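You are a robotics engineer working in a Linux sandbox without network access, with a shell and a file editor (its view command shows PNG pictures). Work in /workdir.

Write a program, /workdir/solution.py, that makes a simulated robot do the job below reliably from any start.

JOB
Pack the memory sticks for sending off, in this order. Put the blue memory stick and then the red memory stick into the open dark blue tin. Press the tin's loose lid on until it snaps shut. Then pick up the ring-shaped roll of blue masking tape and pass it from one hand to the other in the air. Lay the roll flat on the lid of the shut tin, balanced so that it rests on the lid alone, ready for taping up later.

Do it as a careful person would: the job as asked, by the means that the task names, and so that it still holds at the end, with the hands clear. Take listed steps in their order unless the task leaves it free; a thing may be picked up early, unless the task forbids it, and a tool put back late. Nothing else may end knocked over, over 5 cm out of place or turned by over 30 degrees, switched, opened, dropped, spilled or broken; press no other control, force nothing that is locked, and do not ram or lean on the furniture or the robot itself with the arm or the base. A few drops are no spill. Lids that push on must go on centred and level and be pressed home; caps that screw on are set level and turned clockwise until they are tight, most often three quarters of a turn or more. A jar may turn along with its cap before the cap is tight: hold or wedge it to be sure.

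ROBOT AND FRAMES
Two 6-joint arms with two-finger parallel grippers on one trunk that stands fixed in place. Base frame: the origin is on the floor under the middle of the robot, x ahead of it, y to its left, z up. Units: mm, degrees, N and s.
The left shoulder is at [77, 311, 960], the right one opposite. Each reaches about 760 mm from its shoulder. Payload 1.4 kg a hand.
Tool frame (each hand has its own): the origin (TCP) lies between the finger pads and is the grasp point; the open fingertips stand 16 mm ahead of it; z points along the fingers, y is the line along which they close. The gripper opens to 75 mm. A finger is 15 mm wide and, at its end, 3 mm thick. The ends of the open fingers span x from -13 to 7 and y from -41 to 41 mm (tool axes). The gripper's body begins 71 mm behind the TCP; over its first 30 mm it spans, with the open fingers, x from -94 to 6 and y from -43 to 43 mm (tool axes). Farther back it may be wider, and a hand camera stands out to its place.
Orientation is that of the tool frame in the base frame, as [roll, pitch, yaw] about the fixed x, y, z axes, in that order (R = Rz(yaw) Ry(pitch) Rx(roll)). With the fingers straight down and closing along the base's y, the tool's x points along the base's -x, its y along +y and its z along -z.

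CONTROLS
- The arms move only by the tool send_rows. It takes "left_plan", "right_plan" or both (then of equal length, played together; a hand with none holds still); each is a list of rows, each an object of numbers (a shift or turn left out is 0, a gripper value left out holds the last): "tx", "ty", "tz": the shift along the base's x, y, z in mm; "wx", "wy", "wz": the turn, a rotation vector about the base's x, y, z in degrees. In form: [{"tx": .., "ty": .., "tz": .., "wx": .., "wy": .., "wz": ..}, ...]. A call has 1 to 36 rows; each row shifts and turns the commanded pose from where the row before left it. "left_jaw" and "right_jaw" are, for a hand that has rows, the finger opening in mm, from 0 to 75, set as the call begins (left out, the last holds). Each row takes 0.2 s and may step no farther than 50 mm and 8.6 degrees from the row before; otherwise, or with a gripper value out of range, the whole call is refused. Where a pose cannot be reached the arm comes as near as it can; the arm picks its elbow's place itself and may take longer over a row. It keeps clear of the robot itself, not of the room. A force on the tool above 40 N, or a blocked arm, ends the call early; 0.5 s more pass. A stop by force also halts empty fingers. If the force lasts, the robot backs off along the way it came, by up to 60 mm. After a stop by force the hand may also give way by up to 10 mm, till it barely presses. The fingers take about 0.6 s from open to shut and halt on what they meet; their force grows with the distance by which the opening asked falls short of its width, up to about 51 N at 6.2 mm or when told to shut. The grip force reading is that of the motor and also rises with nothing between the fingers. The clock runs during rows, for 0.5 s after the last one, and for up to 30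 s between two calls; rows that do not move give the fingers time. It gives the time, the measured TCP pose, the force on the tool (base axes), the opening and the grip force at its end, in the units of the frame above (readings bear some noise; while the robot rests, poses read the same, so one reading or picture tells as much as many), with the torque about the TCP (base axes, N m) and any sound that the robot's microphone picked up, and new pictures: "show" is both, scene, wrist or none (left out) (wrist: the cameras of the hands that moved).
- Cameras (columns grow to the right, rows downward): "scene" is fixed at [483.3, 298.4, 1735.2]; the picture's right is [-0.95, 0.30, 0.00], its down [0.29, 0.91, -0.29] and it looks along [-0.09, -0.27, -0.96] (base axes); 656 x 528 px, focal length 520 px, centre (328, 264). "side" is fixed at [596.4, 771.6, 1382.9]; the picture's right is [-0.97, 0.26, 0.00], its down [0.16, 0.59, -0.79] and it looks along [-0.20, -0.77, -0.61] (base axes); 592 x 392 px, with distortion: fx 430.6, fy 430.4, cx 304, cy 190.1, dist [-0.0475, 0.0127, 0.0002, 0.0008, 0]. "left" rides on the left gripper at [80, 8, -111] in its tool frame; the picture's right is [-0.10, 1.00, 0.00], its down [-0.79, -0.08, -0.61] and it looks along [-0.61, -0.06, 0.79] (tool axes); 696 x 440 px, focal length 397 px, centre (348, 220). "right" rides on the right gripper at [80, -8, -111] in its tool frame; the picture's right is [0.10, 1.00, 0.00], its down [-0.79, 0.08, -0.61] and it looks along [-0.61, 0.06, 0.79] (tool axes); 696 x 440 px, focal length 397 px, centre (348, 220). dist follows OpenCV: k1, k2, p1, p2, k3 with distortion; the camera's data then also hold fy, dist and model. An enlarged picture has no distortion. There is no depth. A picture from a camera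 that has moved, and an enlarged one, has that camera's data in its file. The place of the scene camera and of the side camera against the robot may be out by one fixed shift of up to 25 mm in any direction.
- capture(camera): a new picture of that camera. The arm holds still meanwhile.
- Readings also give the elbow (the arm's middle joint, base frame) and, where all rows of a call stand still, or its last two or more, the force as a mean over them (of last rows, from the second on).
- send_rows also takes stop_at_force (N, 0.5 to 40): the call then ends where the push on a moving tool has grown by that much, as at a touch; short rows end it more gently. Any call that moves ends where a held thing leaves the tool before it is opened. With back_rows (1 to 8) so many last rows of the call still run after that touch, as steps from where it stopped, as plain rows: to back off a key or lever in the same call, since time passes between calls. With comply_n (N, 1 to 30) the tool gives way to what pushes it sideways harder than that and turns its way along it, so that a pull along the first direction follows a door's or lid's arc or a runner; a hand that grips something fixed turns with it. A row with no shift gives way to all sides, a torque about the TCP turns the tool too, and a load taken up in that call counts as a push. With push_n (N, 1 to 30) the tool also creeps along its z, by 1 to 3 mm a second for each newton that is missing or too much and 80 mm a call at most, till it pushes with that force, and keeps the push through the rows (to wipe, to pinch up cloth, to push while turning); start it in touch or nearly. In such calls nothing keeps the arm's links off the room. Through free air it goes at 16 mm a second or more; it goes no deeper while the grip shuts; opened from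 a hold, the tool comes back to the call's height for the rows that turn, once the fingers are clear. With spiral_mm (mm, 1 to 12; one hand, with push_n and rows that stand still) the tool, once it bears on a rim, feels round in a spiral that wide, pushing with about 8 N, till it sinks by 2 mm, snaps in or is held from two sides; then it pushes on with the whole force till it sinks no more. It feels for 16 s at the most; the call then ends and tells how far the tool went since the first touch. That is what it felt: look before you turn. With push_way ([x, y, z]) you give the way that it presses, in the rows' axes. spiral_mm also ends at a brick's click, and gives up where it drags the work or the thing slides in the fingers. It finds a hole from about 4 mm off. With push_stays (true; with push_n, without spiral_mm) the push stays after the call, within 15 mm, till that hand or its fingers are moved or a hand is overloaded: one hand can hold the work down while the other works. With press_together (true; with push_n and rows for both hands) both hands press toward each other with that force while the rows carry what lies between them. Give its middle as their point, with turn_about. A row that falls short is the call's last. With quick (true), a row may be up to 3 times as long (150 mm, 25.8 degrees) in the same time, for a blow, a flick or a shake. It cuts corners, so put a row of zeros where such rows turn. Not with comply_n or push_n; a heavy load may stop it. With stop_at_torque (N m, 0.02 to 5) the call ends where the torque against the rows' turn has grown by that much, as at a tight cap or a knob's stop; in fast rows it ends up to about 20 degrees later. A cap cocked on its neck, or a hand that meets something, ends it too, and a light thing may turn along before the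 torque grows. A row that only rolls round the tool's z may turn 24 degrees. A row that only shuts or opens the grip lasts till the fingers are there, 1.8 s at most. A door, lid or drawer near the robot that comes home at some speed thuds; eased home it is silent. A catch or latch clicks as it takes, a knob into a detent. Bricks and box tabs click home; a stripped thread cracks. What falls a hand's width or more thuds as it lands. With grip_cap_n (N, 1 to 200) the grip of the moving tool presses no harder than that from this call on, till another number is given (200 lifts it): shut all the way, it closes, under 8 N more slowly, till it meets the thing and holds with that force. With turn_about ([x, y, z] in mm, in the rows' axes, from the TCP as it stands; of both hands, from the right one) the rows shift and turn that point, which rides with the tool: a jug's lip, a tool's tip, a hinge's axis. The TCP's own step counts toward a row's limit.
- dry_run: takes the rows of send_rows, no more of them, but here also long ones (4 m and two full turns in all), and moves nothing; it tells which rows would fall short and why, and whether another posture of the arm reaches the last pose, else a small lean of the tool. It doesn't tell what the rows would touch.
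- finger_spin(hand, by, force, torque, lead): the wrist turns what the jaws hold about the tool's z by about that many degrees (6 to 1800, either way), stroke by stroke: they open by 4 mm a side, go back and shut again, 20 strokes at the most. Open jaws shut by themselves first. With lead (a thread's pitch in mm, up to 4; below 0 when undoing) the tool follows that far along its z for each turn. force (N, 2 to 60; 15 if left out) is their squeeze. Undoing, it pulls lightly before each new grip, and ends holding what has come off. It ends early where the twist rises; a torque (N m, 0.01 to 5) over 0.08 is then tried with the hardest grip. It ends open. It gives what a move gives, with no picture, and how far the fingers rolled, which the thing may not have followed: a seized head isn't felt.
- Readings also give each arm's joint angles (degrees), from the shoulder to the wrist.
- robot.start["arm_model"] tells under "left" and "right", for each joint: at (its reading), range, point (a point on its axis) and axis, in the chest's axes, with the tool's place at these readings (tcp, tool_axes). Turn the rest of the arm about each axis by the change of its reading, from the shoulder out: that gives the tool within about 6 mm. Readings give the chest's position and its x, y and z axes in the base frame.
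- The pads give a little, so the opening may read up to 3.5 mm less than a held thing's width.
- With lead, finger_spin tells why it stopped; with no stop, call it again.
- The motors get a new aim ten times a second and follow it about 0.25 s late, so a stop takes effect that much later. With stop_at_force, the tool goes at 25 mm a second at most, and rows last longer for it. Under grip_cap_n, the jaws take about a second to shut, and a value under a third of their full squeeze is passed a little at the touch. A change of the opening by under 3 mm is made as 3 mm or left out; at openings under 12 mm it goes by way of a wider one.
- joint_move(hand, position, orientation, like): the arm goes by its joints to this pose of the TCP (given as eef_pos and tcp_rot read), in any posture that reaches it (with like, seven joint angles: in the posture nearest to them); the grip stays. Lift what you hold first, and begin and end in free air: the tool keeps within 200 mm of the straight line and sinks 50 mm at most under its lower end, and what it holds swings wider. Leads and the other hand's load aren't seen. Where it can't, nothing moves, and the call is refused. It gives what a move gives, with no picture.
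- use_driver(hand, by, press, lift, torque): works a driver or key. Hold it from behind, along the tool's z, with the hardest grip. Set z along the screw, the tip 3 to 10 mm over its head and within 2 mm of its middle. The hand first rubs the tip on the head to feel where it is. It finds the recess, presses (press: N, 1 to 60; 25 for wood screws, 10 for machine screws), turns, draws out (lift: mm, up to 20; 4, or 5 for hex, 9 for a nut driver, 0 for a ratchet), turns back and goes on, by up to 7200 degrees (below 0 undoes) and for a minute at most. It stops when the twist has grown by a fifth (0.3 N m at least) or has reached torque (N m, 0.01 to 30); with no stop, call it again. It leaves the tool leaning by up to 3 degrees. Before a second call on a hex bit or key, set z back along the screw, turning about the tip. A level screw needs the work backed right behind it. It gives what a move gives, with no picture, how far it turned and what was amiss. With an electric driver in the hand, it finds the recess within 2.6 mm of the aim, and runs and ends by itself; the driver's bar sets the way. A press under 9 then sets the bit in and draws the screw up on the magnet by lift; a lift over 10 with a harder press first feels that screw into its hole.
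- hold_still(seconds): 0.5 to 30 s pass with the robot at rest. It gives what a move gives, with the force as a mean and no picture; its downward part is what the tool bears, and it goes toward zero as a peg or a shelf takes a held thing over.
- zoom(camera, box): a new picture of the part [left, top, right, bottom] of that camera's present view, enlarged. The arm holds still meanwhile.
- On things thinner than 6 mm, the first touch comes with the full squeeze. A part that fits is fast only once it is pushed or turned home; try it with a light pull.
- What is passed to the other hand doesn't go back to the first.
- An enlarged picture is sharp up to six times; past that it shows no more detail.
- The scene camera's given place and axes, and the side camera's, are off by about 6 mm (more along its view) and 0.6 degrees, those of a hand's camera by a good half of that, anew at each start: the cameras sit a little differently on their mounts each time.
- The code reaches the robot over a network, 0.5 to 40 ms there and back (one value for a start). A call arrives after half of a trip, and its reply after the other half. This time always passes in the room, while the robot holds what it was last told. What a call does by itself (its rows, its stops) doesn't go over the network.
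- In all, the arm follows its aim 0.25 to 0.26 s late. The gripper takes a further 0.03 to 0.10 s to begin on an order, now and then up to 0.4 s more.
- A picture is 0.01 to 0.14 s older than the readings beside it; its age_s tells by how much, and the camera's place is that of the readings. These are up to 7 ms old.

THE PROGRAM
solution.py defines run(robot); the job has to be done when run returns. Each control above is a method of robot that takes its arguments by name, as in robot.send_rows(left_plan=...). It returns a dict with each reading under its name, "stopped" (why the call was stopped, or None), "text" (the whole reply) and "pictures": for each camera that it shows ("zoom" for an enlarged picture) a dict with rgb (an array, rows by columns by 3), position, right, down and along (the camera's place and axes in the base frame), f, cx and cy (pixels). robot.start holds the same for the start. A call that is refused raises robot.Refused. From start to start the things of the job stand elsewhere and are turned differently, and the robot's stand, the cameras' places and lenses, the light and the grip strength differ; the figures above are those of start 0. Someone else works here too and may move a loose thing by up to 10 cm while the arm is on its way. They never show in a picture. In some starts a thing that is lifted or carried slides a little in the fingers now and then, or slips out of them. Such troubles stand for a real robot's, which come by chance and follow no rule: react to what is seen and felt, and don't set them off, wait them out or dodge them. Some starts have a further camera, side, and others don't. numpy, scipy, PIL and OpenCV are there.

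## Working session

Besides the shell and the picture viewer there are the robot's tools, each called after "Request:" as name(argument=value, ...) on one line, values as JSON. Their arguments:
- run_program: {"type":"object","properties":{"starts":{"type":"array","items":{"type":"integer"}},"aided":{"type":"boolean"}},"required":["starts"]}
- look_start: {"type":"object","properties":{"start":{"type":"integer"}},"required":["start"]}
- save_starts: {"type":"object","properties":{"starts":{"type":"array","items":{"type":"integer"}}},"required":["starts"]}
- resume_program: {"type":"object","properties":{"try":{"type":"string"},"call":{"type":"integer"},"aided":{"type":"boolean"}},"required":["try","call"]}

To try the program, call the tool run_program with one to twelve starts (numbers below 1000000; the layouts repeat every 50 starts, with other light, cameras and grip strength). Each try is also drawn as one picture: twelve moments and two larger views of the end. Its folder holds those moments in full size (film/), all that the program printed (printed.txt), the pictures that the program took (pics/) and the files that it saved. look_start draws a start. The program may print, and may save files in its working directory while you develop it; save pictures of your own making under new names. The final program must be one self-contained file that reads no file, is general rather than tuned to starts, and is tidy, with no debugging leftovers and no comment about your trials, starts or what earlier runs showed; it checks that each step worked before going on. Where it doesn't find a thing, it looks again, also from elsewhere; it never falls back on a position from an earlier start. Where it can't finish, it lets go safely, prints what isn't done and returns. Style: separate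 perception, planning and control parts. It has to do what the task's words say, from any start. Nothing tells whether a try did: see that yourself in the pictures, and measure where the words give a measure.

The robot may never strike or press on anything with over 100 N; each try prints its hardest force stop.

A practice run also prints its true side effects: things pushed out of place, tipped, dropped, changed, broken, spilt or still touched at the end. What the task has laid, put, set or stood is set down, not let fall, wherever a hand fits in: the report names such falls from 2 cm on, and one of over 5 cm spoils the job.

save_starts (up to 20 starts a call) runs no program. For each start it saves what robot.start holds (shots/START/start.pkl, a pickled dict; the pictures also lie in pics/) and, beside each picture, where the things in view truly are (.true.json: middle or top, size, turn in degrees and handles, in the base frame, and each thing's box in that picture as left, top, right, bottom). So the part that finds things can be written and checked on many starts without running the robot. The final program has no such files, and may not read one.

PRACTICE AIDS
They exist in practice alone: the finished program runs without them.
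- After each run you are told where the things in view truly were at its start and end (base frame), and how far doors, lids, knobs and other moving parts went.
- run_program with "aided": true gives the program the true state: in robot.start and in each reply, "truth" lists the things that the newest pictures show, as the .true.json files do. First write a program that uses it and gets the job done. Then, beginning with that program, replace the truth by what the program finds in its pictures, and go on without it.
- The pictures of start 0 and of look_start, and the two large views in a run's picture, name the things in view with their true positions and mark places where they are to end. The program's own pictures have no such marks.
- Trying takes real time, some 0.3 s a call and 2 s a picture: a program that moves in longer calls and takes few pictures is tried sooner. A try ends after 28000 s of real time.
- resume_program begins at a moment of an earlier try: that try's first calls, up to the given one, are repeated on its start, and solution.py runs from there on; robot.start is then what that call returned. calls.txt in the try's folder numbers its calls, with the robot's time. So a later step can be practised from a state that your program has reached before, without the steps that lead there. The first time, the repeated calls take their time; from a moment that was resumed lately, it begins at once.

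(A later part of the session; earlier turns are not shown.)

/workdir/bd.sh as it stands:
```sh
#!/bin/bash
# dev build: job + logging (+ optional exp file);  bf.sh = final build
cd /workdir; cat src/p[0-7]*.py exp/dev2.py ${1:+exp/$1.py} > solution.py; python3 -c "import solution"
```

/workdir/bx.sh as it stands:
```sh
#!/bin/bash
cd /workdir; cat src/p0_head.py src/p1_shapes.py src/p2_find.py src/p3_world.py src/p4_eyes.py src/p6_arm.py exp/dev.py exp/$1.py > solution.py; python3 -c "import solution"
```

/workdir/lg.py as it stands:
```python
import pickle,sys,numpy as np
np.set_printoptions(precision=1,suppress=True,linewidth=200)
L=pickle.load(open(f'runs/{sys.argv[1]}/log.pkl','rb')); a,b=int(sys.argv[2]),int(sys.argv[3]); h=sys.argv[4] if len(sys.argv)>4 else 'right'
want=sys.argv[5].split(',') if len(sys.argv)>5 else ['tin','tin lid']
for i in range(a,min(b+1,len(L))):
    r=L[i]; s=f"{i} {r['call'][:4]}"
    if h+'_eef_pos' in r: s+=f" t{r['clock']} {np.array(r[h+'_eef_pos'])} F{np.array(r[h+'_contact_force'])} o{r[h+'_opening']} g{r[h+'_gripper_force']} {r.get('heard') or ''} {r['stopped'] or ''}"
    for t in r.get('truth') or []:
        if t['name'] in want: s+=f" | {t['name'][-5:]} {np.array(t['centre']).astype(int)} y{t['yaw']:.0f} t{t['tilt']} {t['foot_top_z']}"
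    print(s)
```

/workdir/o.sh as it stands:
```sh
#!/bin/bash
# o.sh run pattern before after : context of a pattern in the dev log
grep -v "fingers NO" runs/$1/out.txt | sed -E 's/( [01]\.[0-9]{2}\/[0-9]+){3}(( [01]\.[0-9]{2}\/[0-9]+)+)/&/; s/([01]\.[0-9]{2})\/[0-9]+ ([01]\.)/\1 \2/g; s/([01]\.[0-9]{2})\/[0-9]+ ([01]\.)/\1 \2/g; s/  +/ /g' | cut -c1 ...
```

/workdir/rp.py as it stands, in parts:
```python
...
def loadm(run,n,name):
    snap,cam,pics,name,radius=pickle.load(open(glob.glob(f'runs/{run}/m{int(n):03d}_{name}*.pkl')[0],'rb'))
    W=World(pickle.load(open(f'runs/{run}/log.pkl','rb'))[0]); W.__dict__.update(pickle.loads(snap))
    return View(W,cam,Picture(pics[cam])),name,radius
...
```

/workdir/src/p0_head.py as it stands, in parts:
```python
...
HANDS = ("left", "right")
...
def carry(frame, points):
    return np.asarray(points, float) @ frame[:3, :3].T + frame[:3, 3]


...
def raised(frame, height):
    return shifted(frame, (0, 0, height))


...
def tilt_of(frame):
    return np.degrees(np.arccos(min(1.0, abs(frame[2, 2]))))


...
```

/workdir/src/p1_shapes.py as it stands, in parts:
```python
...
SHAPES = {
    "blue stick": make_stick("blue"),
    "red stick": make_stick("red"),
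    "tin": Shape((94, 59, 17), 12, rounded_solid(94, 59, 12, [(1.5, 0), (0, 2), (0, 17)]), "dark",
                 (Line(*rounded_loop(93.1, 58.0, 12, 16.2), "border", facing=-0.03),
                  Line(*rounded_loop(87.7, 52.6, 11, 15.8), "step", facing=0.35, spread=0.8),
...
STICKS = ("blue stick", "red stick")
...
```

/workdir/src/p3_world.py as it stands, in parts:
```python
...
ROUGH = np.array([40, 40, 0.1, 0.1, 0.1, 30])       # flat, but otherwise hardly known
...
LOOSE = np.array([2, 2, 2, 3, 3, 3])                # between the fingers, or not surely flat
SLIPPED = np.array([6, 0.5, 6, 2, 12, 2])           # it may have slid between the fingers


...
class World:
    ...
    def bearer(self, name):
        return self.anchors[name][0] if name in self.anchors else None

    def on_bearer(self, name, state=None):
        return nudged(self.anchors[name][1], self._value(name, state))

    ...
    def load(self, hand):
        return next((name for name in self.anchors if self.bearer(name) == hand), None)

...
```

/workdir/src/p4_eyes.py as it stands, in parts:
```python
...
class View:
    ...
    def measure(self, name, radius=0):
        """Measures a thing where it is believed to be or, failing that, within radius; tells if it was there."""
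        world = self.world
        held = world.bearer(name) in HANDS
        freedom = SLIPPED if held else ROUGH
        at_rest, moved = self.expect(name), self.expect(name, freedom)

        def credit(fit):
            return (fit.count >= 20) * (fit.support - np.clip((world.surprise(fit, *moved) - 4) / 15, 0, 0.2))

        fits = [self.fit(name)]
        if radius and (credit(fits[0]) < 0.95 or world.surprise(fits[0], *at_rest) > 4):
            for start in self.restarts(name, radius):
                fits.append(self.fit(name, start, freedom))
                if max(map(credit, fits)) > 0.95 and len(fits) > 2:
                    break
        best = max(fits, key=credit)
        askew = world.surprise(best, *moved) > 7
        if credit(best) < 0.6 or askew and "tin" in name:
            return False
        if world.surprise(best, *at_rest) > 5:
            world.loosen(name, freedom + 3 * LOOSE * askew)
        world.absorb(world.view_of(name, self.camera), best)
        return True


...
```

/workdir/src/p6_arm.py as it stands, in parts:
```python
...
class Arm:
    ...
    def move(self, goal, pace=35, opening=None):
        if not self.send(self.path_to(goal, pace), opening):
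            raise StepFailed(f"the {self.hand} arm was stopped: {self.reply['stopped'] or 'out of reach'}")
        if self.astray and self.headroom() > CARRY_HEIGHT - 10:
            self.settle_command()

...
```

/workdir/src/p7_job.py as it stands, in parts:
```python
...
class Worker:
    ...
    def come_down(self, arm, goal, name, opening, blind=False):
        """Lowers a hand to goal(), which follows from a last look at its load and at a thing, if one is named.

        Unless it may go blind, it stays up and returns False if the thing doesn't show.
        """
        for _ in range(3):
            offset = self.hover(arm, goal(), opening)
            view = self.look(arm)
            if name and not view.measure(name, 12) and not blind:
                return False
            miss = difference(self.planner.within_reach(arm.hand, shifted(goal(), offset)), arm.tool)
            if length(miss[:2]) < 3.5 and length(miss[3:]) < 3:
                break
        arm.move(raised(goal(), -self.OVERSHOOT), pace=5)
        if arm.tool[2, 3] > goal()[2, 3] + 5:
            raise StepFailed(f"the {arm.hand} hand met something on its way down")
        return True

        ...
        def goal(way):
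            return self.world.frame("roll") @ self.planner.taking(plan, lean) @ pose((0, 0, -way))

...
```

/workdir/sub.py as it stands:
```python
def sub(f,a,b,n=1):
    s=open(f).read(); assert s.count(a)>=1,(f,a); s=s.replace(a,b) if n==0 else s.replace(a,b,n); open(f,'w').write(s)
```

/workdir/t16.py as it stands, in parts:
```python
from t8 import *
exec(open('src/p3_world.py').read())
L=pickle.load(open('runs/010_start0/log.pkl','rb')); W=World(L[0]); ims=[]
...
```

```bash
cd /workdir; python3 lg.py 039_start5224 17 47 right "tin,memory stick" | cut -c1-230 | sed 's/| stick \[500  98.*\] |/|/' ; ./o.sh 039_start5224 "not under" 14 14; python3 rp.py 039_start5224 20:blue 23:blue 26:blue 29:blue 32:blue 35:blue
```

```text
17 send t28.5 [493.  102.1 771.3] F[-4.8 -4.9  2.1] o72.0 g0.8   | stick [ 510 -262  754] y0 t90 [750.0, 758.0]
18 send t31.0 [494.6 102.7 771.1] F[1.2 1.2 1.7] o55.1 g16.0   | stick [ 510 -262  754] y0 t90 [750.0, 758.0]
19 send t33.0 [493.4 100.3 810.3] F[ 1.1  1.  -2.7] o55.1 g16.8   | stick [498  97 792] y0 t90 [788.0, 797.0] | tin [493 -33 758] y163 t0 [750.0, 767.0] | stick [ 510 -262  754] y0 t90 [750.0, 758.0]
20 capt | stick [498  97 792] y0 t90 [788.0, 797.0] | tin [493 -33 758] y163 t0 [750.0, 767.0] | stick [ 510 -262  754] y0 t90 [750.0, 758.0]
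21 send t35.1 [492.8  99.2 827.6] F[-1.4 -0.6 -1.6] o55.1 g16.5   | stick [497  96 810] y0 t90 [805.0, 814.0] | tin [493 -33 758] y163 t0 [750.0, 767.0] | stick [ 510 -262  754] y0 t90 [750.0, 758.0]
22 send t39.1 [481.8 -54.7 831.1] F[ 7.   3.4 -1.4] o55.1 g16.5   | stick [484 -50 815] y73 t90 [811.0, 820.0] | tin [493 -33 758] y163 t0 [750.0, 767.0] | stick [ 510 -262  754] y0 t90 [750.0, 758.0]
23 capt | stick [484 -50 815] y73 t90 [811.0, 820.0] | tin [493 -33 758] y163 t0 [750.0, 767.0] | stick [ 510 -262  754] y0 t90 [750.0, 758.0]
24 send t41.7 [490.3 -35.7 812. ] F[-5.8 -2.8  0.9] o55.1 g16.8   | stick [494 -33 797] y72 t90 [793.0, 801.0] | tin [493 -33 758] y163 t0 [750.0, 767.0] | stick [ 510 -262  754] y0 t90 [750.0, 758.0]
25 send t43.1 [491.8 -31.3 796.9] F[-8.  -4.2  1.9] o55.1 g16.5   | stick [496 -29 782] y72 t89 [777.0, 786.0] | tin [493 -33 758] y163 t0 [750.0, 767.0] | stick [ 510 -262  754] y0 t90 [750.0, 758.0]
26 capt | stick [496 -29 782] y72 t89 [777.0, 786.0] | tin [493 -33 758] y163 t0 [750.0, 767.0] | stick [ 510 -262  754] y0 t90 [750.0, 758.0]
27 send t46.0 [491.1 -23.6 811.9] F[-0.6 -1.9 -3.9] o55.1 g16.5   | stick [495 -21 795] y73 t90 [791.0, 800.0] | tin [493 -33 758] y163 t0 [750.0, 767.0] | stick [ 510 -262  754] y0 t90 [750.0, 758.0]
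28 send t47.4 [496.3 -16.1 797.1] F[ 4.   1.1 -0.2] o55.1 g16.9   | stick [500 -14 781] y72 t90 [776.0, 785.0] | tin [493 -33 758] y163 t0 [750.0, 767.0] | stick [ 510 -262  754] y0 t90 [750.0, 758.0]
29 capt | stick [500 -14 781] y72 t90 [776.0, 785.0] | tin [493 -33 758] y163 t0 [750.0, 767.0] | stick [ 510 -262  754] y0 t90 [750.0, 758.0]
30 send t51.0 [502.   -3.  782.4] F[-6.3 -2.9  6.2] o55.1 g16.9   | stick [506   1 768] y73 t91 [763.0, 773.0] | tin [498 -19 777] y164 t48 [750.0, 805.0] | stick [ 510 -262  754] y0 t90 [750.0, 758.0]
31 send t52.7 [501.4  -4.  813.8] F[ 2.7  0.9 -3.1] o55.1 g16.7   | stick [504   0 797] y73 t90 [792.0, 802.0] | tin [494 -28 758] y162 t0 [750.0, 767.0] | stick [ 510 -262  754] y0 t90 [750.0, 758.0]
32 capt | stick [504   0 797] y73 t90 [792.0, 802.0] | tin [494 -28 758] y162 t0 [750.0, 767.0] | stick [ 510 -262  754] y0 t90 [750.0, 758.0]
33 send t56.9 [502.9  92.7 815. ] F[-2.2 -1.3  0.6] o55.1 g16.9   | stick [508  89 798] y-1 t89 [794.0, 803.0] | tin [494 -28 758] y162 t0 [750.0, 767.0] | stick [ 510 -262  754] y0 t90 [750.0, 758.0]
34 send t58.8 [502.9  96.6 777.8] F[-2.8 -3.1  2.3] o55.1 g15.9   | stick [508  92 761] y-1 t89 [756.0, 765.0] | tin [494 -28 758] y162 t0 [750.0, 767.0] | stick [ 510 -262  754] y0 t90 [750.0, 758.0]
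35 capt | stick [508  92 761] y-1 t89 [756.0, 765.0] | tin [494 -28 758] y162 t0 [750.0, 767.0] | stick [ 510 -262  754] y0 t90 [750.0, 758.0]
36 send t61.1 [508.3 103.2 771. ] F[-6.2 -7.2  3.6] o55.1 g16.7   | stick [514  99 754] y-1 t89 [750.0, 759.0] | tin [494 -28 758] y162 t0 [750.0, 767.0] | stick [ 510 -262  754] y0 t90 [750.0, 758.0]
37 send t62.8 [509.9 103.6 772.3] F[ 1.   1.4 -0.3] o55.1 g17.0  stopped in row 3 (right hand): the force on the tool changed by as much as was asked; the commanded pose now lies on the row's line, as far along as the tool got | s
38 send t64.3 [509.5 104.1 772.3] F[1.4 1.4 1. ] o75.0 g0.0   | stick [515 100 754] y-1 t90 [750.0, 758.0] | tin [494 -28 758] y162 t0 [750.0, 767.0] | stick [ 510 -262  754] y0 t90 [750.0, 758.0]
39 send t66.3 [508.7 102.1 810.7] F[-1.3 -1.9 -2.7] o75.0 g0.1   | stick [515 100 754] y-1 t90 [750.0, 758.0] | tin [494 -28 758] y162 t0 [750.0, 767.0] | stick [ 510 -262  754] y0 t90 [750.0, 758.0]
40 join t67.0 [509.5 102.8 813.2] F[-1.3 -2.6 -0.6] o75.0 g0.0   | stick [515 100 754] y-1 t90 [750.0, 758.0] | tin [494 -28 758] y162 t0 [750.0, 767.0] | stick [ 510 -262  754] y0 t90 [750.0, 758.0]
41 send t74.4 [ 247.6 -460.2  961.9] F[ 3.7 -1.7  0.3] o75.0 g0.1   | stick [515 100 754] y-1 t90 [750.0, 758.0] | tin [494 -28 758] y162 t0 [750.0, 767.0] | stick [ 510 -262  754] y0 t90 [750.0, 758.0]
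42 capt | stick [515 100 754] y-1 t90 [750.0, 758.0] | tin [494 -28 758] y162 t0 [750.0, 767.0] | stick [ 510 -262  754] y0 t90 [750.0, 758.0]
43 zoom | stick [515 100 754] y-1 t90 [750.0, 758.0] | tin [494 -28 758] y162 t0 [750.0, 767.0] | stick [ 510 -262  754] y0 t90 [750.0, 758.0]
44 capt | stick [515 100 754] y-1 t90 [750.0, 758.0] | tin [494 -28 758] y162 t0 [750.0, 767.0] | stick [ 510 -262  754] y0 t90 [750.0, 758.0]
45 send t82.1 [ 247.3 -460.1  961.8] F[ 1.8 -1.3  0.3] o75.0 g0.0   | stick [515 100 754] y-1 t90 [750.0, 758.0] | tin [494 -28 758] y162 t0 [750.0, 767.0] | stick [ 510 -262  754] y0 t90 [750.0, 758.0]
46 join t82.8 [ 247.3 -460.1  961.8] F[ 3.2 -2.3  0.3] o75.0 g0.0   | stick [515 100 754] y-1 t90 [750.0, 758.0] | tin [494 -28 758] y162 t0 [750.0, 767.0] | stick [ 510 -262  754] y0 t90 [750.0, 758.0]
47 capt | stick [515 100 754] y-1 t90 [750.0, 758.0] | tin [494 -28 758] y162 t0 [750.0, 767.0] | stick [ 510 -262  754] y0 t90 [750.0, 758.0]
Trouble: the right hand met something on its way down.
 32 r blue stick@right ok sh0.8 1.00/88 d0.2/0.2 [13. 0.4 6.8] yaw 91.0 tilt 78.2 ERR [ -5.9 -10.7 1.3] -1
 35 r blue stick@right ok sh0.8 1.00/88 d0.1/0.2 [13. 0.4 6.7] yaw 91.0 tilt 78.0 ERR [-13.1 -0.3 3.1] -1
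 down 36 None [-2.8 -1.2 -6.2 -0. 0.8 0.1] F [-6.2, -7.2, 3.6] 
 # 37 stopped in row 3 (right hand): the force on the tool changed by as much as was asked; the commanded pose now lies on the row's line, as far along as the tool got
 jaw 38 right 75.0 -> 75.0 grip 0.0 F [1.4, 1.4, 1.0]
Trouble: the right hand met something on its way down.
Trouble settle 40 [0.8 0.7 2.5]
 find 43 scene blue stick [510.3 98.5 748.2] yaw 89.8 tilt 0.0 desk
PLAN #44 t=74 left blue stick -> tin [ 0. 12. 4.] yaw 180.0 tilt 0.0 pitch 36 open 72 merit 24 
Trouble settle 46 [ 0.6 -0.3 -0.9]
 47 l blue stick@desk ok sh1.0 1.00/72 d6.3/3.7 [512.2 97.3 747.8] yaw 89.5 tilt 0.0 ERR [-2.8 -2.7 -2.2] 1
 50 l blue stick@desk NO sh1.0 0.00 0.00 0.00 0.00 0.00 0.00 0.00/0 d0.0/0.0 [512.2 97.3 747.8] yaw 89.5 tilt 0.0 ERR [ 27.2 -52.7 -2.2] -0
 down 50 False [ 3.5 -5.5 -19.8 -0.3 -0.1 0.2] F [-3.4, 2.6, 0.9] 
Trouble: the blue stick is not under the hand.
PLAN #52 t=94 left blue stick -> tin [ 0. 12. 4.] yaw 180.0 tilt 0.0 pitch 36 open 72 merit 24 
 54 l blue stick@desk ok sh1.0 0.00 0.00 1.00/95 d60.0/1.5 [482.3 146.5 748.4] yaw 90.5 tilt 0.0 ERR [-2.7 -3.5 -1.6] 1
PLAN #54 t=101 left blue stick -> tin [ 0. 12. 4.] yaw 180.0 tilt 0.0 pitch 36 open 72 merit 23 
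 56 l blue stick@desk ok sh1.0 1.00/73 d3.7/0.6 [482.8 148.3 748.4] yaw 89.9 tilt 0.0 ERR [-2.2 -1.7 -1.6] -0
 59 l blue stick@desk ok sh1.0 0.99/91 d4.8/0.4 [484.8 147.4 747.6] yaw 89.7 tilt 0.0 ERR [-0.2 -2.6 -2.4] -0
 62 l blue stick@desk ok sh1.0 1.00/96 d2.1/0.3 [484.6 147.4 747.9] yaw 89.7 tilt 0.0 ERR [-0.4 -2.6 -2.1] -0
 down 63 True [ 0.3 -0.5 -1.4 -0.1 0.3 0. ] F [-3.3, 2.1, 5.9] 
 jaw 64 left 0 -> 55.1 grip 17.5 F [-1.5, 1.5, 2.6]
 66 l blue stick@left ok sh0.9 0.92 0.93 0.43 0.51 0.74 0.43 0.93 0.82 0.64 0.93 0.93 0.93 0.92 0.44 0.54 0.42 0.93 0.41 0.92 0.23 0.92 0.45 0.93 0.45 0.92 0.00 0.45 0.00
 68 l blue stick@left ok sh0.9 0.93 0.93 0.78 0.70 0.71 0.84 0.63 0.78 0.66 0.93 0.95 0.93 0.95 0.95 0.38 0.20 0.93 0.18 0.95 0.15 0.96/86 d0.1/0.3 [ 8.2 0.1 15.3] yaw 89
 68 l tin@desk ok sh1.0 0.98/172 d4.4/1.9 [492.2 -34.8 747.6] yaw 162.9 tilt 0.0 ERR [-1.8 -6.8 -1.9] 1
 71 l blue stick@left ok sh0.9 0.97/88 d0.2/0.3 [ 8.3 0.1 15.2] yaw 90.0 tilt 37.4 ERR [-1.4 -5.8 -2.2] 1
 71 l tin@desk ok sh0.7 0.93 0.92 0.92 0.70 0.92 0.92 0.92 0.92 0.92 0.91 0.92/120 d0.7/0.4 [492.6 -35. 747.7] yaw 162.8 tilt 0.0 ERR [-1.4 -7. -1.8] 1
 74 l blue stick@left ok sh0.9 1.00 1.00 0.89/83 d0.2/0.1 [ 8.4 0.1 15. ] yaw 90.0 tilt 37.3 ERR [-0.6 -7.1 -0.9] 1
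20:blue blue stick plain 0.9 78 surprise 0.6 0.6 [ 0.6 -0.  -0.4  0.9 -0.6  1. ] sd [2. 2. 2. 3. 3. 3.]
   sight 0.6 [-14.   -0.1   0.1   0.    0.    0.6] 0.47 45 surprise 3.0 1.4
   -> True [ 9.5 -0.5 16.8] 92 57.7
23:blue blue stick plain 0.99 87 surprise 9.2 8.3 [ 0.3  1.5  2.3 19.  -6.6  0.8] sd [0.2 0.3 1.  2.4 1.7 0.3]
   sight 0.34 [-13.   -6.2   3.9  16.9  55.  142.1] 0.72 62 surprise 55.3 41.9
   -> True [ 6.4 -0.1 16.7] 91 37.0
26:blue blue stick plain 0.89 78 surprise 2.1 1.2 [ 0.1  0.4 -0.2  0.5  0.   0.3] sd [0.1 0.2 1.1 1.2 1.1 0.2]
   sight 0.48 [ -3.3 -13.6   0.3   0.    0.    2.2] 0.31 31 surprise 31.3 7.5
   -> True [12.6  0.4  7.5] 91 78.6
29:blue blue stick plain 1.0 88 surprise 1.7 0.6 [-0.2 -0.5  0.3  0.2 -0.2 -0.3] sd [0.1 0.2 1.5 1.3 1.1 0.2]
   sight 0.43 [ -6.9  10.8  -7.5  -8.1 -25.6 -29.3] 0.58 39 surprise 59.2 21.2
   -> True [12.9  0.4  7. ] 91 78.4
32:blue blue stick plain 1.0 88 surprise 1.5 0.5 [-0.1 -0.2  0.1  0.1 -0.1 -0.1] sd [0.1 0.1 1.  0.8 0.8 0.2]
   sight 0.43 [  6.2   2.9  -3.8 -16.6 -54.7 -68. ] 0.48 31 surprise 114.3 99.1
   -> True [13.   0.4  6.8] 91 78.2
35:blue blue stick plain 1.0 88 surprise 2.4 1.1 [-0.1 -0.   0.1  0.  -0.2  0.1] sd [0.1 0.1 0.9 0.7 0.6 0.1]
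   sight 0.41 [  8.4   9.7  -7.5 -25.    0.4 -27.3] 0.62 41 surprise 75.5 41.4
   -> True [13.   0.4  6.7] 91 78.0
```

View /tmp/m.png

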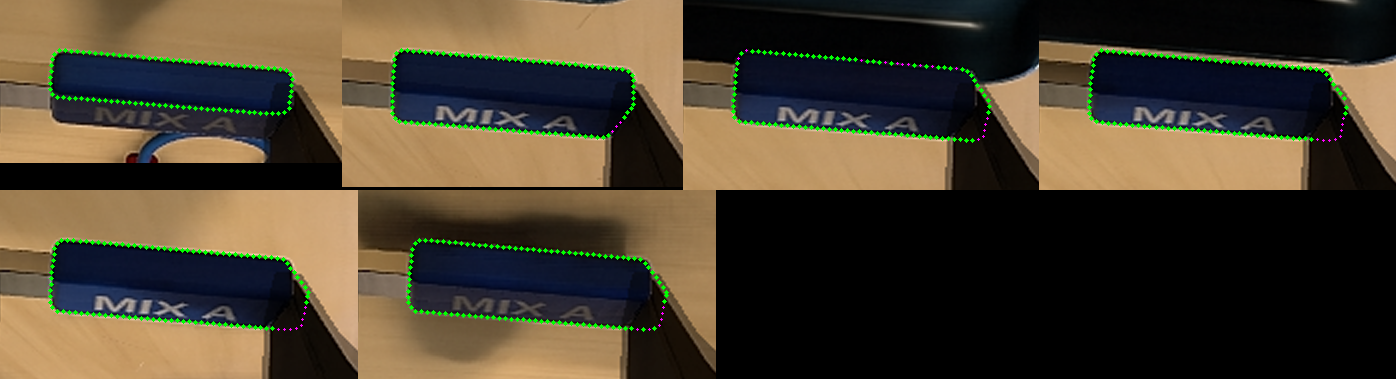

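```bash
cd /workdir; cat > t51.py <<'E'
import pickle,glob,numpy as np
H=[]
for f in sorted(glob.glob('runs/0[1-3]*/log.pkl')):
    try: L=pickle.load(open(f,'rb'))
    except Exception: continue
    for n,r in enumerate(L):
        if r['call']!='capture': continue
        for t in r.get('truth') or []:
            if t['name']=='memory stick' and t['foot_top_z'][0]>770:
                a,b=t['foot_top_z']; H.append((b-a-56*abs(np.cos(np.radians(t['tilt']))),b-a,t['tilt'],f.split('/')[1],n))
print(len(H),np.unique(np.round([h[0] for h in H]),return_counts=True))
for h in H:
    if h[0]>12: print(h)
E
python3 t51.py; grep -hE "stick@(left|right) ok" runs/03*/out.txt | grep -oE "d[0-9.]+/[0-9.]+ " | awk -F/ '{b=int($2/3)*3; c[b]++} END{for(k in c) print k,c[k]}' | sort -n
```

```text
883 (array([ 7.,  8.,  9., 10., 11., 12., 14., 15., 16.]), array([  1, 301, 543,  28,   2,   3,   1,   3,   1]))
(np.float64(14.999999999999996), 15.0, 90, '015_start1', 55)
(np.float64(14.999999999999996), 15.0, 90, '015_start1', 59)
(np.float64(15.999999999999996), 16.0, 90, '015_start1', 63)
(np.float64(14.999999999999996), 15.0, 90, '015_start1', 67)
(np.float64(14.022665239512126), 15.0, 91, '015_start1', 70)
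(np.float64(12.022665239512126), 13.0, 91, '015_start1', 94)
(np.float64(12.045628184659947), 14.0, 92, '015_start1', 98)
(np.float64(12.045628184659947), 14.0, 92, '015_start1', 101)
0 338
3 23
6 11
9 3
12 2
15 1
18 2
21 1
24 1
39 1
```

```bash
cd /workdir; cat > t52.py <<'E'
import sys,os; out=sys.argv[1]; sys.argv=['x']; exec(open('rp.py').read().split("if __name__")[0])
from multiprocessing import Pool
def one(f):
    run=f.split('/')[1]; n=int(f.split('/')[2][1:4]); nm=f.split('/')[2][5:].split('_')[0]
    V,name,radius=loadm(run,n,nm); W=V.world
    if W.bearer(name) not in HANDS: return None
    b=W.on_bearer(name); ok=V.measure(name,radius); a=W.on_bearer(name)
    return run,n,ok,carry(a,(0,0,4)),tilt_of(a),tilt_of(b)
with Pool(2) as p: R=[r for r in p.map(one,sorted(glob.glob('runs/03[5-9]*/m*_stick.pkl'))) if r]
pickle.dump(R,open(out,'wb')); print(len(R))
E
time python3 t52.py /tmp/a.pkl
cat > /tmp/ed.py <<'E'
from sub import sub
sub('src/p3_world.py','''SLIPPED = np.array([6, 0.5, 6, 2, 12, 2])           # it may have slid between the fingers
''','''SLID = np.array([6, 0.5, 6, 2, 2, 2])               # it may have slid between the fingers
SLIPPED = np.array([6, 0.5, 6, 2, 12, 2])           # it may have swung there as well, as long things do
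''')
sub('src/p4_eyes.py','''        held = world.bearer(name) in HANDS
        freedom = SLIPPED if held else ROUGH
''','''        freedom = ROUGH if world.bearer(name) not in HANDS else SLID if name in STICKS else SLIPPED
''')
sub('src/p7_job.py','''        arm.move(raised(goal(), -self.OVERSHOOT), pace=5)
''','''        if name == "tin" and self.world.load(arm.hand):     # the load is lined up before it passes the rim
            arm.move(raised(goal(), SHAPES["tin"].size[2]), pace=5)
        arm.move(raised(goal(), -self.OVERSHOOT), pace=5)
''')
E
PYTHONPATH=. python3 /tmp/ed.py; time python3 t52.py /tmp/b.pkl; python3 - <<'E'
import pickle,numpy as np
np.set_printoptions(precision=1,suppress=True)
A=pickle.load(open('/tmp/a.pkl','rb'));B=pickle.load(open('/tmp/b.pkl','rb'))
for a,b in zip(A,B):
    if a[2]!=b[2] or not b[2] or np.linalg.norm(a[3]-b[3])>1.2: print(a[0],a[1],'was',round(a[5]),'|',a[2],a[3],round(a[4]),'|',b[2],b[3],round(b[4]))
E
```

```text
290
290
035_start1503 23 was 25 | True [ 6.3  0.3 12. ] 18 | True [ 5.4  0.3 13.4] 20
035_start1604 29 was 15 | True [ 3.3  0.4 14.9] 5 | True [ 4.9  0.1 13.8] 14
035_start1806 30 was 31 | True [ 3.1  0.2 12.3] 14 | True [ 3.2  0.3 14.2] 30
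035_start1806 33 was 14 | True [ 3.6  0.2 12.5] 23 | True [ 4.6 -0.1 10.9] 19
035_start6519 54 was 21 | True [ 8.1  0.  11.8] 17 | True [ 7.3  0.  13.2] 18
037_start3230 27 was 37 | True [ 9.3 -0.3 11.9] 50 | True [ 6.8  0.  12.9] 37
037_start3230 30 was 50 | True [ 8.   0.4 10.8] 37 | True [ 7.   0.4 12.4] 41
037_start3334 21 was 37 | True [ 6.4 -0.6 10. ] 36 | True [ 5.   0.  12.9] 37
038_start2826 36 was 14 | True [14.1 -0.2  9.1] 19 | True [13.4 -0.1 10.5] 18
038_start4126 25 was 18 | True [ 7.1  0.1 10.5] 17 | True [ 6.4  0.  11.9] 17
038_start75 49 was 38 | False [ 3.9 -0.  13.6] 38 | False [ 3.9 -0.  13.6] 38
039_start4719 74 was 20 | True [ 4.9  0.  12. ] 12 | True [ 3.5  0.2 14.3] 16
039_start5224 20 was 36 | True [ 6.2 -0.5 14.7] 58 | True [ 3.9 -0.1 13.4] 36
039_start5224 26 was 37 | True [8.7 0.3 6.7] 79 | True [ 3.8 -0.1 13.9] 36
real	1m30.408s
user	2m27.121s
sys	0m27.565s

real	1m26.800s
user	2m38.656s
sys	0m5.841s
```

```bash
cd /workdir; cat > /tmp/ed.py <<'E'
from sub import sub
sub('src/p3_world.py','''# it may have swung there as well, as long things do''','''# it may have swung there as well''')
sub('src/p7_job.py','''raised(goal(), SHAPES["tin"].size[2])''','''raised(goal(), 20)''')
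E
PYTHONPATH=. python3 /tmp/ed.py; ./bd.sh e34; cat > t53.py <<'E'
# near misses: tin moves / tips, per run
import pickle,glob,sys,numpy as np
for f in sorted(sum((glob.glob(f'runs/{r}*/log.pkl') for r in sys.argv[1:]),[])):
    L=pickle.load(open(f,'rb')); last=None; ev=[]
    for n,r in enumerate(L):
        T={t['name']:t for t in r.get('truth') or []}
        if 'tin' in T:
            t=T['tin']; d=0 if last is None else np.linalg.norm(np.subtract(t['centre'],last['centre']))
            if d>2.5 or t['tilt']>2: ev.append(f"{n}:d{d:.0f}"+(f"t{t['tilt']}" if t['tilt']>2 else ''))
            last=t
    o=open(f.replace('log.pkl','out.txt')).read()
    end=np.subtract(T['masking tape']['centre'],T['tin lid']['centre']) if 'masking tape' in T and 'tin lid' in T else None
    print(f.split('/')[1],len(L),'troubles',o.count('Trouble:'),'end',end,' '.join(ev))
E
python3 t53.py 035 037 038 039
```

```text
035_start1301 164 troubles 3 end [-2.  0. 14.] 18:d3 19:d38 21:d23 22:d27 24:d15
035_start1402 129 troubles 1 end [-1. -1. 14.] 
035_start1503 158 troubles 3 end [ 2. -7. 14.] 
035_start1604 150 troubles 2 end [-2. -7. 14.] 
035_start1705 179 troubles 2 end [ 2. -2. 14.] 21:d42 23:d45 24:d31 26:d13
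035_start1806 137 troubles 1 end [-2.  0. 14.] 35:d3
035_start1907 165 troubles 2 end [ 2. -2. 14.] 71:d4 72:d4
035_start2008 157 troubles 2 end [-3. -2. 14.] 31:d5 80:d4
035_start6519 138 troubles 0 end [ 0. -4. 14.] 
035_start7620 233 troubles 3 end [ 1. -4. 14.] 10:d87
037_start2309 206 troubles 3 end [-3. -2. 14.] 61:d4
037_start2410 134 troubles 1 end [ 0. -2. 14.] 58:d3
037_start2511 173 troubles 2 end [-3.  0. 14.] 
037_start2612 165 troubles 2 end [ 0. -6. 14.] 
037_start2713 142 troubles 1 end [-2. -4. 14.] 30:d4
037_start2826 324 troubles 2 end [-1. -2. 14.] 34:d6
037_start2927 155 troubles 2 end [-2. -2. 14.] 19:d40 21:d25 22:d29 24:d14 41:d3
037_start3028 171 troubles 4 end [-2. -1. 14.] 61:d4
037_start3129 169 troubles 2 end [-2.  2. 14.] 
037_start3230 165 troubles 2 end [ 0. -1. 14.] 
037_start3334 191 troubles 3 end [-1. -2. 14.] 
037_start7620 161 troubles 1 end [-1. -3. 14.] 37:d3 58:d4
038_start2309 160 troubles 1 end [-5. -3. 14.] 
038_start2826 191 troubles 2 end [ 0. -4. 14.] 55:d6
038_start4126 159 troubles 1 end [-3. -4. 14.] 56:d5
038_start4219 353 troubles 12 end [ 57.   6. 731.] 52:d5 148:d737t87 149:d0t87 150:d0t87 151:d0t87 152:d0t87 153:d0t87 154:d0t87 155:d0t87 156:d0t87 157:d0t87 158:d0t87 159:d0t87 160:d0t87 161:d0t87 162:d0t87 163:d0t87 164:d0t87 165:d0t87 166:d0t87 167:d0t87 168:d0t87 169:d0t87 176:d0t87 177:d0t87 178:d0t87 179:d0t87 180:d0t87 181:d0t87 182:d0t87 183:d0t87 184:d0t87 185:d0t87 186:d0t87 187:d0t87 188:d0t87 189:d0t87 190:d0t87 191:d0t87 192:d0t87 193:d0t87 194:d0t87 195:d0t87 196:d0t87 197:d0t87 198:d0t87 199:d0t87 200:d0t87 201:d0t87 202:d0t87 203:d0t87 204:d0t87 205:d0t87 206:d0t87 207:d0t87 208:d0t87 209:d0t87 210:d0t87 211:d0t87 212:d0t87 213:d0t87 214:d0t87 215:d0t87 216:d0t87 217:d0t87 218:d0t87 219:d0t87 220:d0t87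 221:d0t87 222:d0t87 223:d0t87 224:d0t87 225:d0t87 226:d0t87 227:d0t87 228:d0t87 229:d0t87 230:d0t87 231:d0t87 232:d0t87 233:d0t87 234:d0t87 235:d0t87 236:d0t87 237:d0t87 238:d0t87 239:d0t87 240:d0t87 241:d0t87 242:d0t87 243:d0t87 244:d0t87 245:d0t87 246:d0t87 247:d0t87 248:d0t87 249:d0t87 250:d0t87 251:d0t87 252:d0t87 253:d0t87 254:d0t87 255:d0t87 256:d0t87 257:d0t87 258:d0t87 259:d0t87 260:d0t87 261:d0t87 262:d0t87 263:d0t87 264:d0t87 265:d0t87 266:d0t87 267:d0t87 268:d0t87 269:d0t87 270:d0t87 271:d0t87 272:d0t87 273:d0t87 274:d0t87 275:d0t87 276:d0t87 277:d0t87 278:d0t87 279:d0t87 280:d0t87 281:d0t87 282:d0t87 283:d0t87 284:d0t87 285:d0t87 286:d0t87 287:d0t87 288:d0t87 289:d0t87 290:d0t87 291:d0t87 292:d0t87 293:d0t87 294:d0t87 295:d0t87 296:d0t87 297:d0t87 298:d0t87 299:d0t87 300:d0t87 301:d0t87 302:d0t87 303:d0t87 304:d0t87 305:d0t87 306:d0t87 307:d0t87 308:d0t87 309:d0t87 310:d0t87 311:d0t87 312:d0t87 313:d0t87 314:d0t87 315:d0t87 316:d0t87 317:d0t87 318:d0t87 319:d0t87 320:d0t87 321:d0t87 322:d0t87 323:d0t87 324:d0t87 325:d0t87 326:d0t87 327:d0t87 328:d0t87 329:d0t87 330:d0t87 331:d0t87 332:d0t87 333:d0t87 334:d0t87 335:d0t87 336:d0t87 337:d0t87 338:d0t87 339:d0t87 340:d0t87 341:d0t87 342:d0t87 343:d0t87 344:d0t87 345:d0t87 346:d0t87 347:d0t87 348:d0t87 349:d0t87 350:d0t87 351:d0t87 352:d0t87
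038_start4307 169 troubles 1 end [-1. -3. 14.] 51:d4
038_start4437 162 troubles 2 end [ 0. -1. 14.] 
038_start4531 164 troubles 1 end [ 2. -1. 14.] 
038_start4622 149 troubles 1 end [ -9. -12.  14.] 143:d13
038_start68 193 troubles 2 end [ 1. -4. 14.] 17:d93 110:d3
038_start75 188 troubles 2 end [ 1. -7. 14.] 20:d37 22:d44 23:d31 25:d31 26:d31 28:d30 29:d25 31:d15
039_start4219 163 troubles 1 end [-1. -3. 14.] 52:d4
039_start4622 154 troubles 1 end [ 0. -2. 14.] 12:d69 57:d4
039_start4719 179 troubles 2 end [-2.  0. 14.] 79:d3
039_start4822 211 troubles 2 end [-3. -2. 14.] 74:d4 98:d4
039_start4903 165 troubles 2 end [ 0. -5. 14.] 51:d4
039_start5011 190 troubles 1 end [-2.  3. 14.] 10:d54 11:d3 12:d39 54:d3
039_start5115 171 troubles 1 end [ 0. -1. 14.] 51:d4
039_start5224 196 troubles 4 end [ 1. -5. 14.] 30:d24t48 31:d21 99:d8
```

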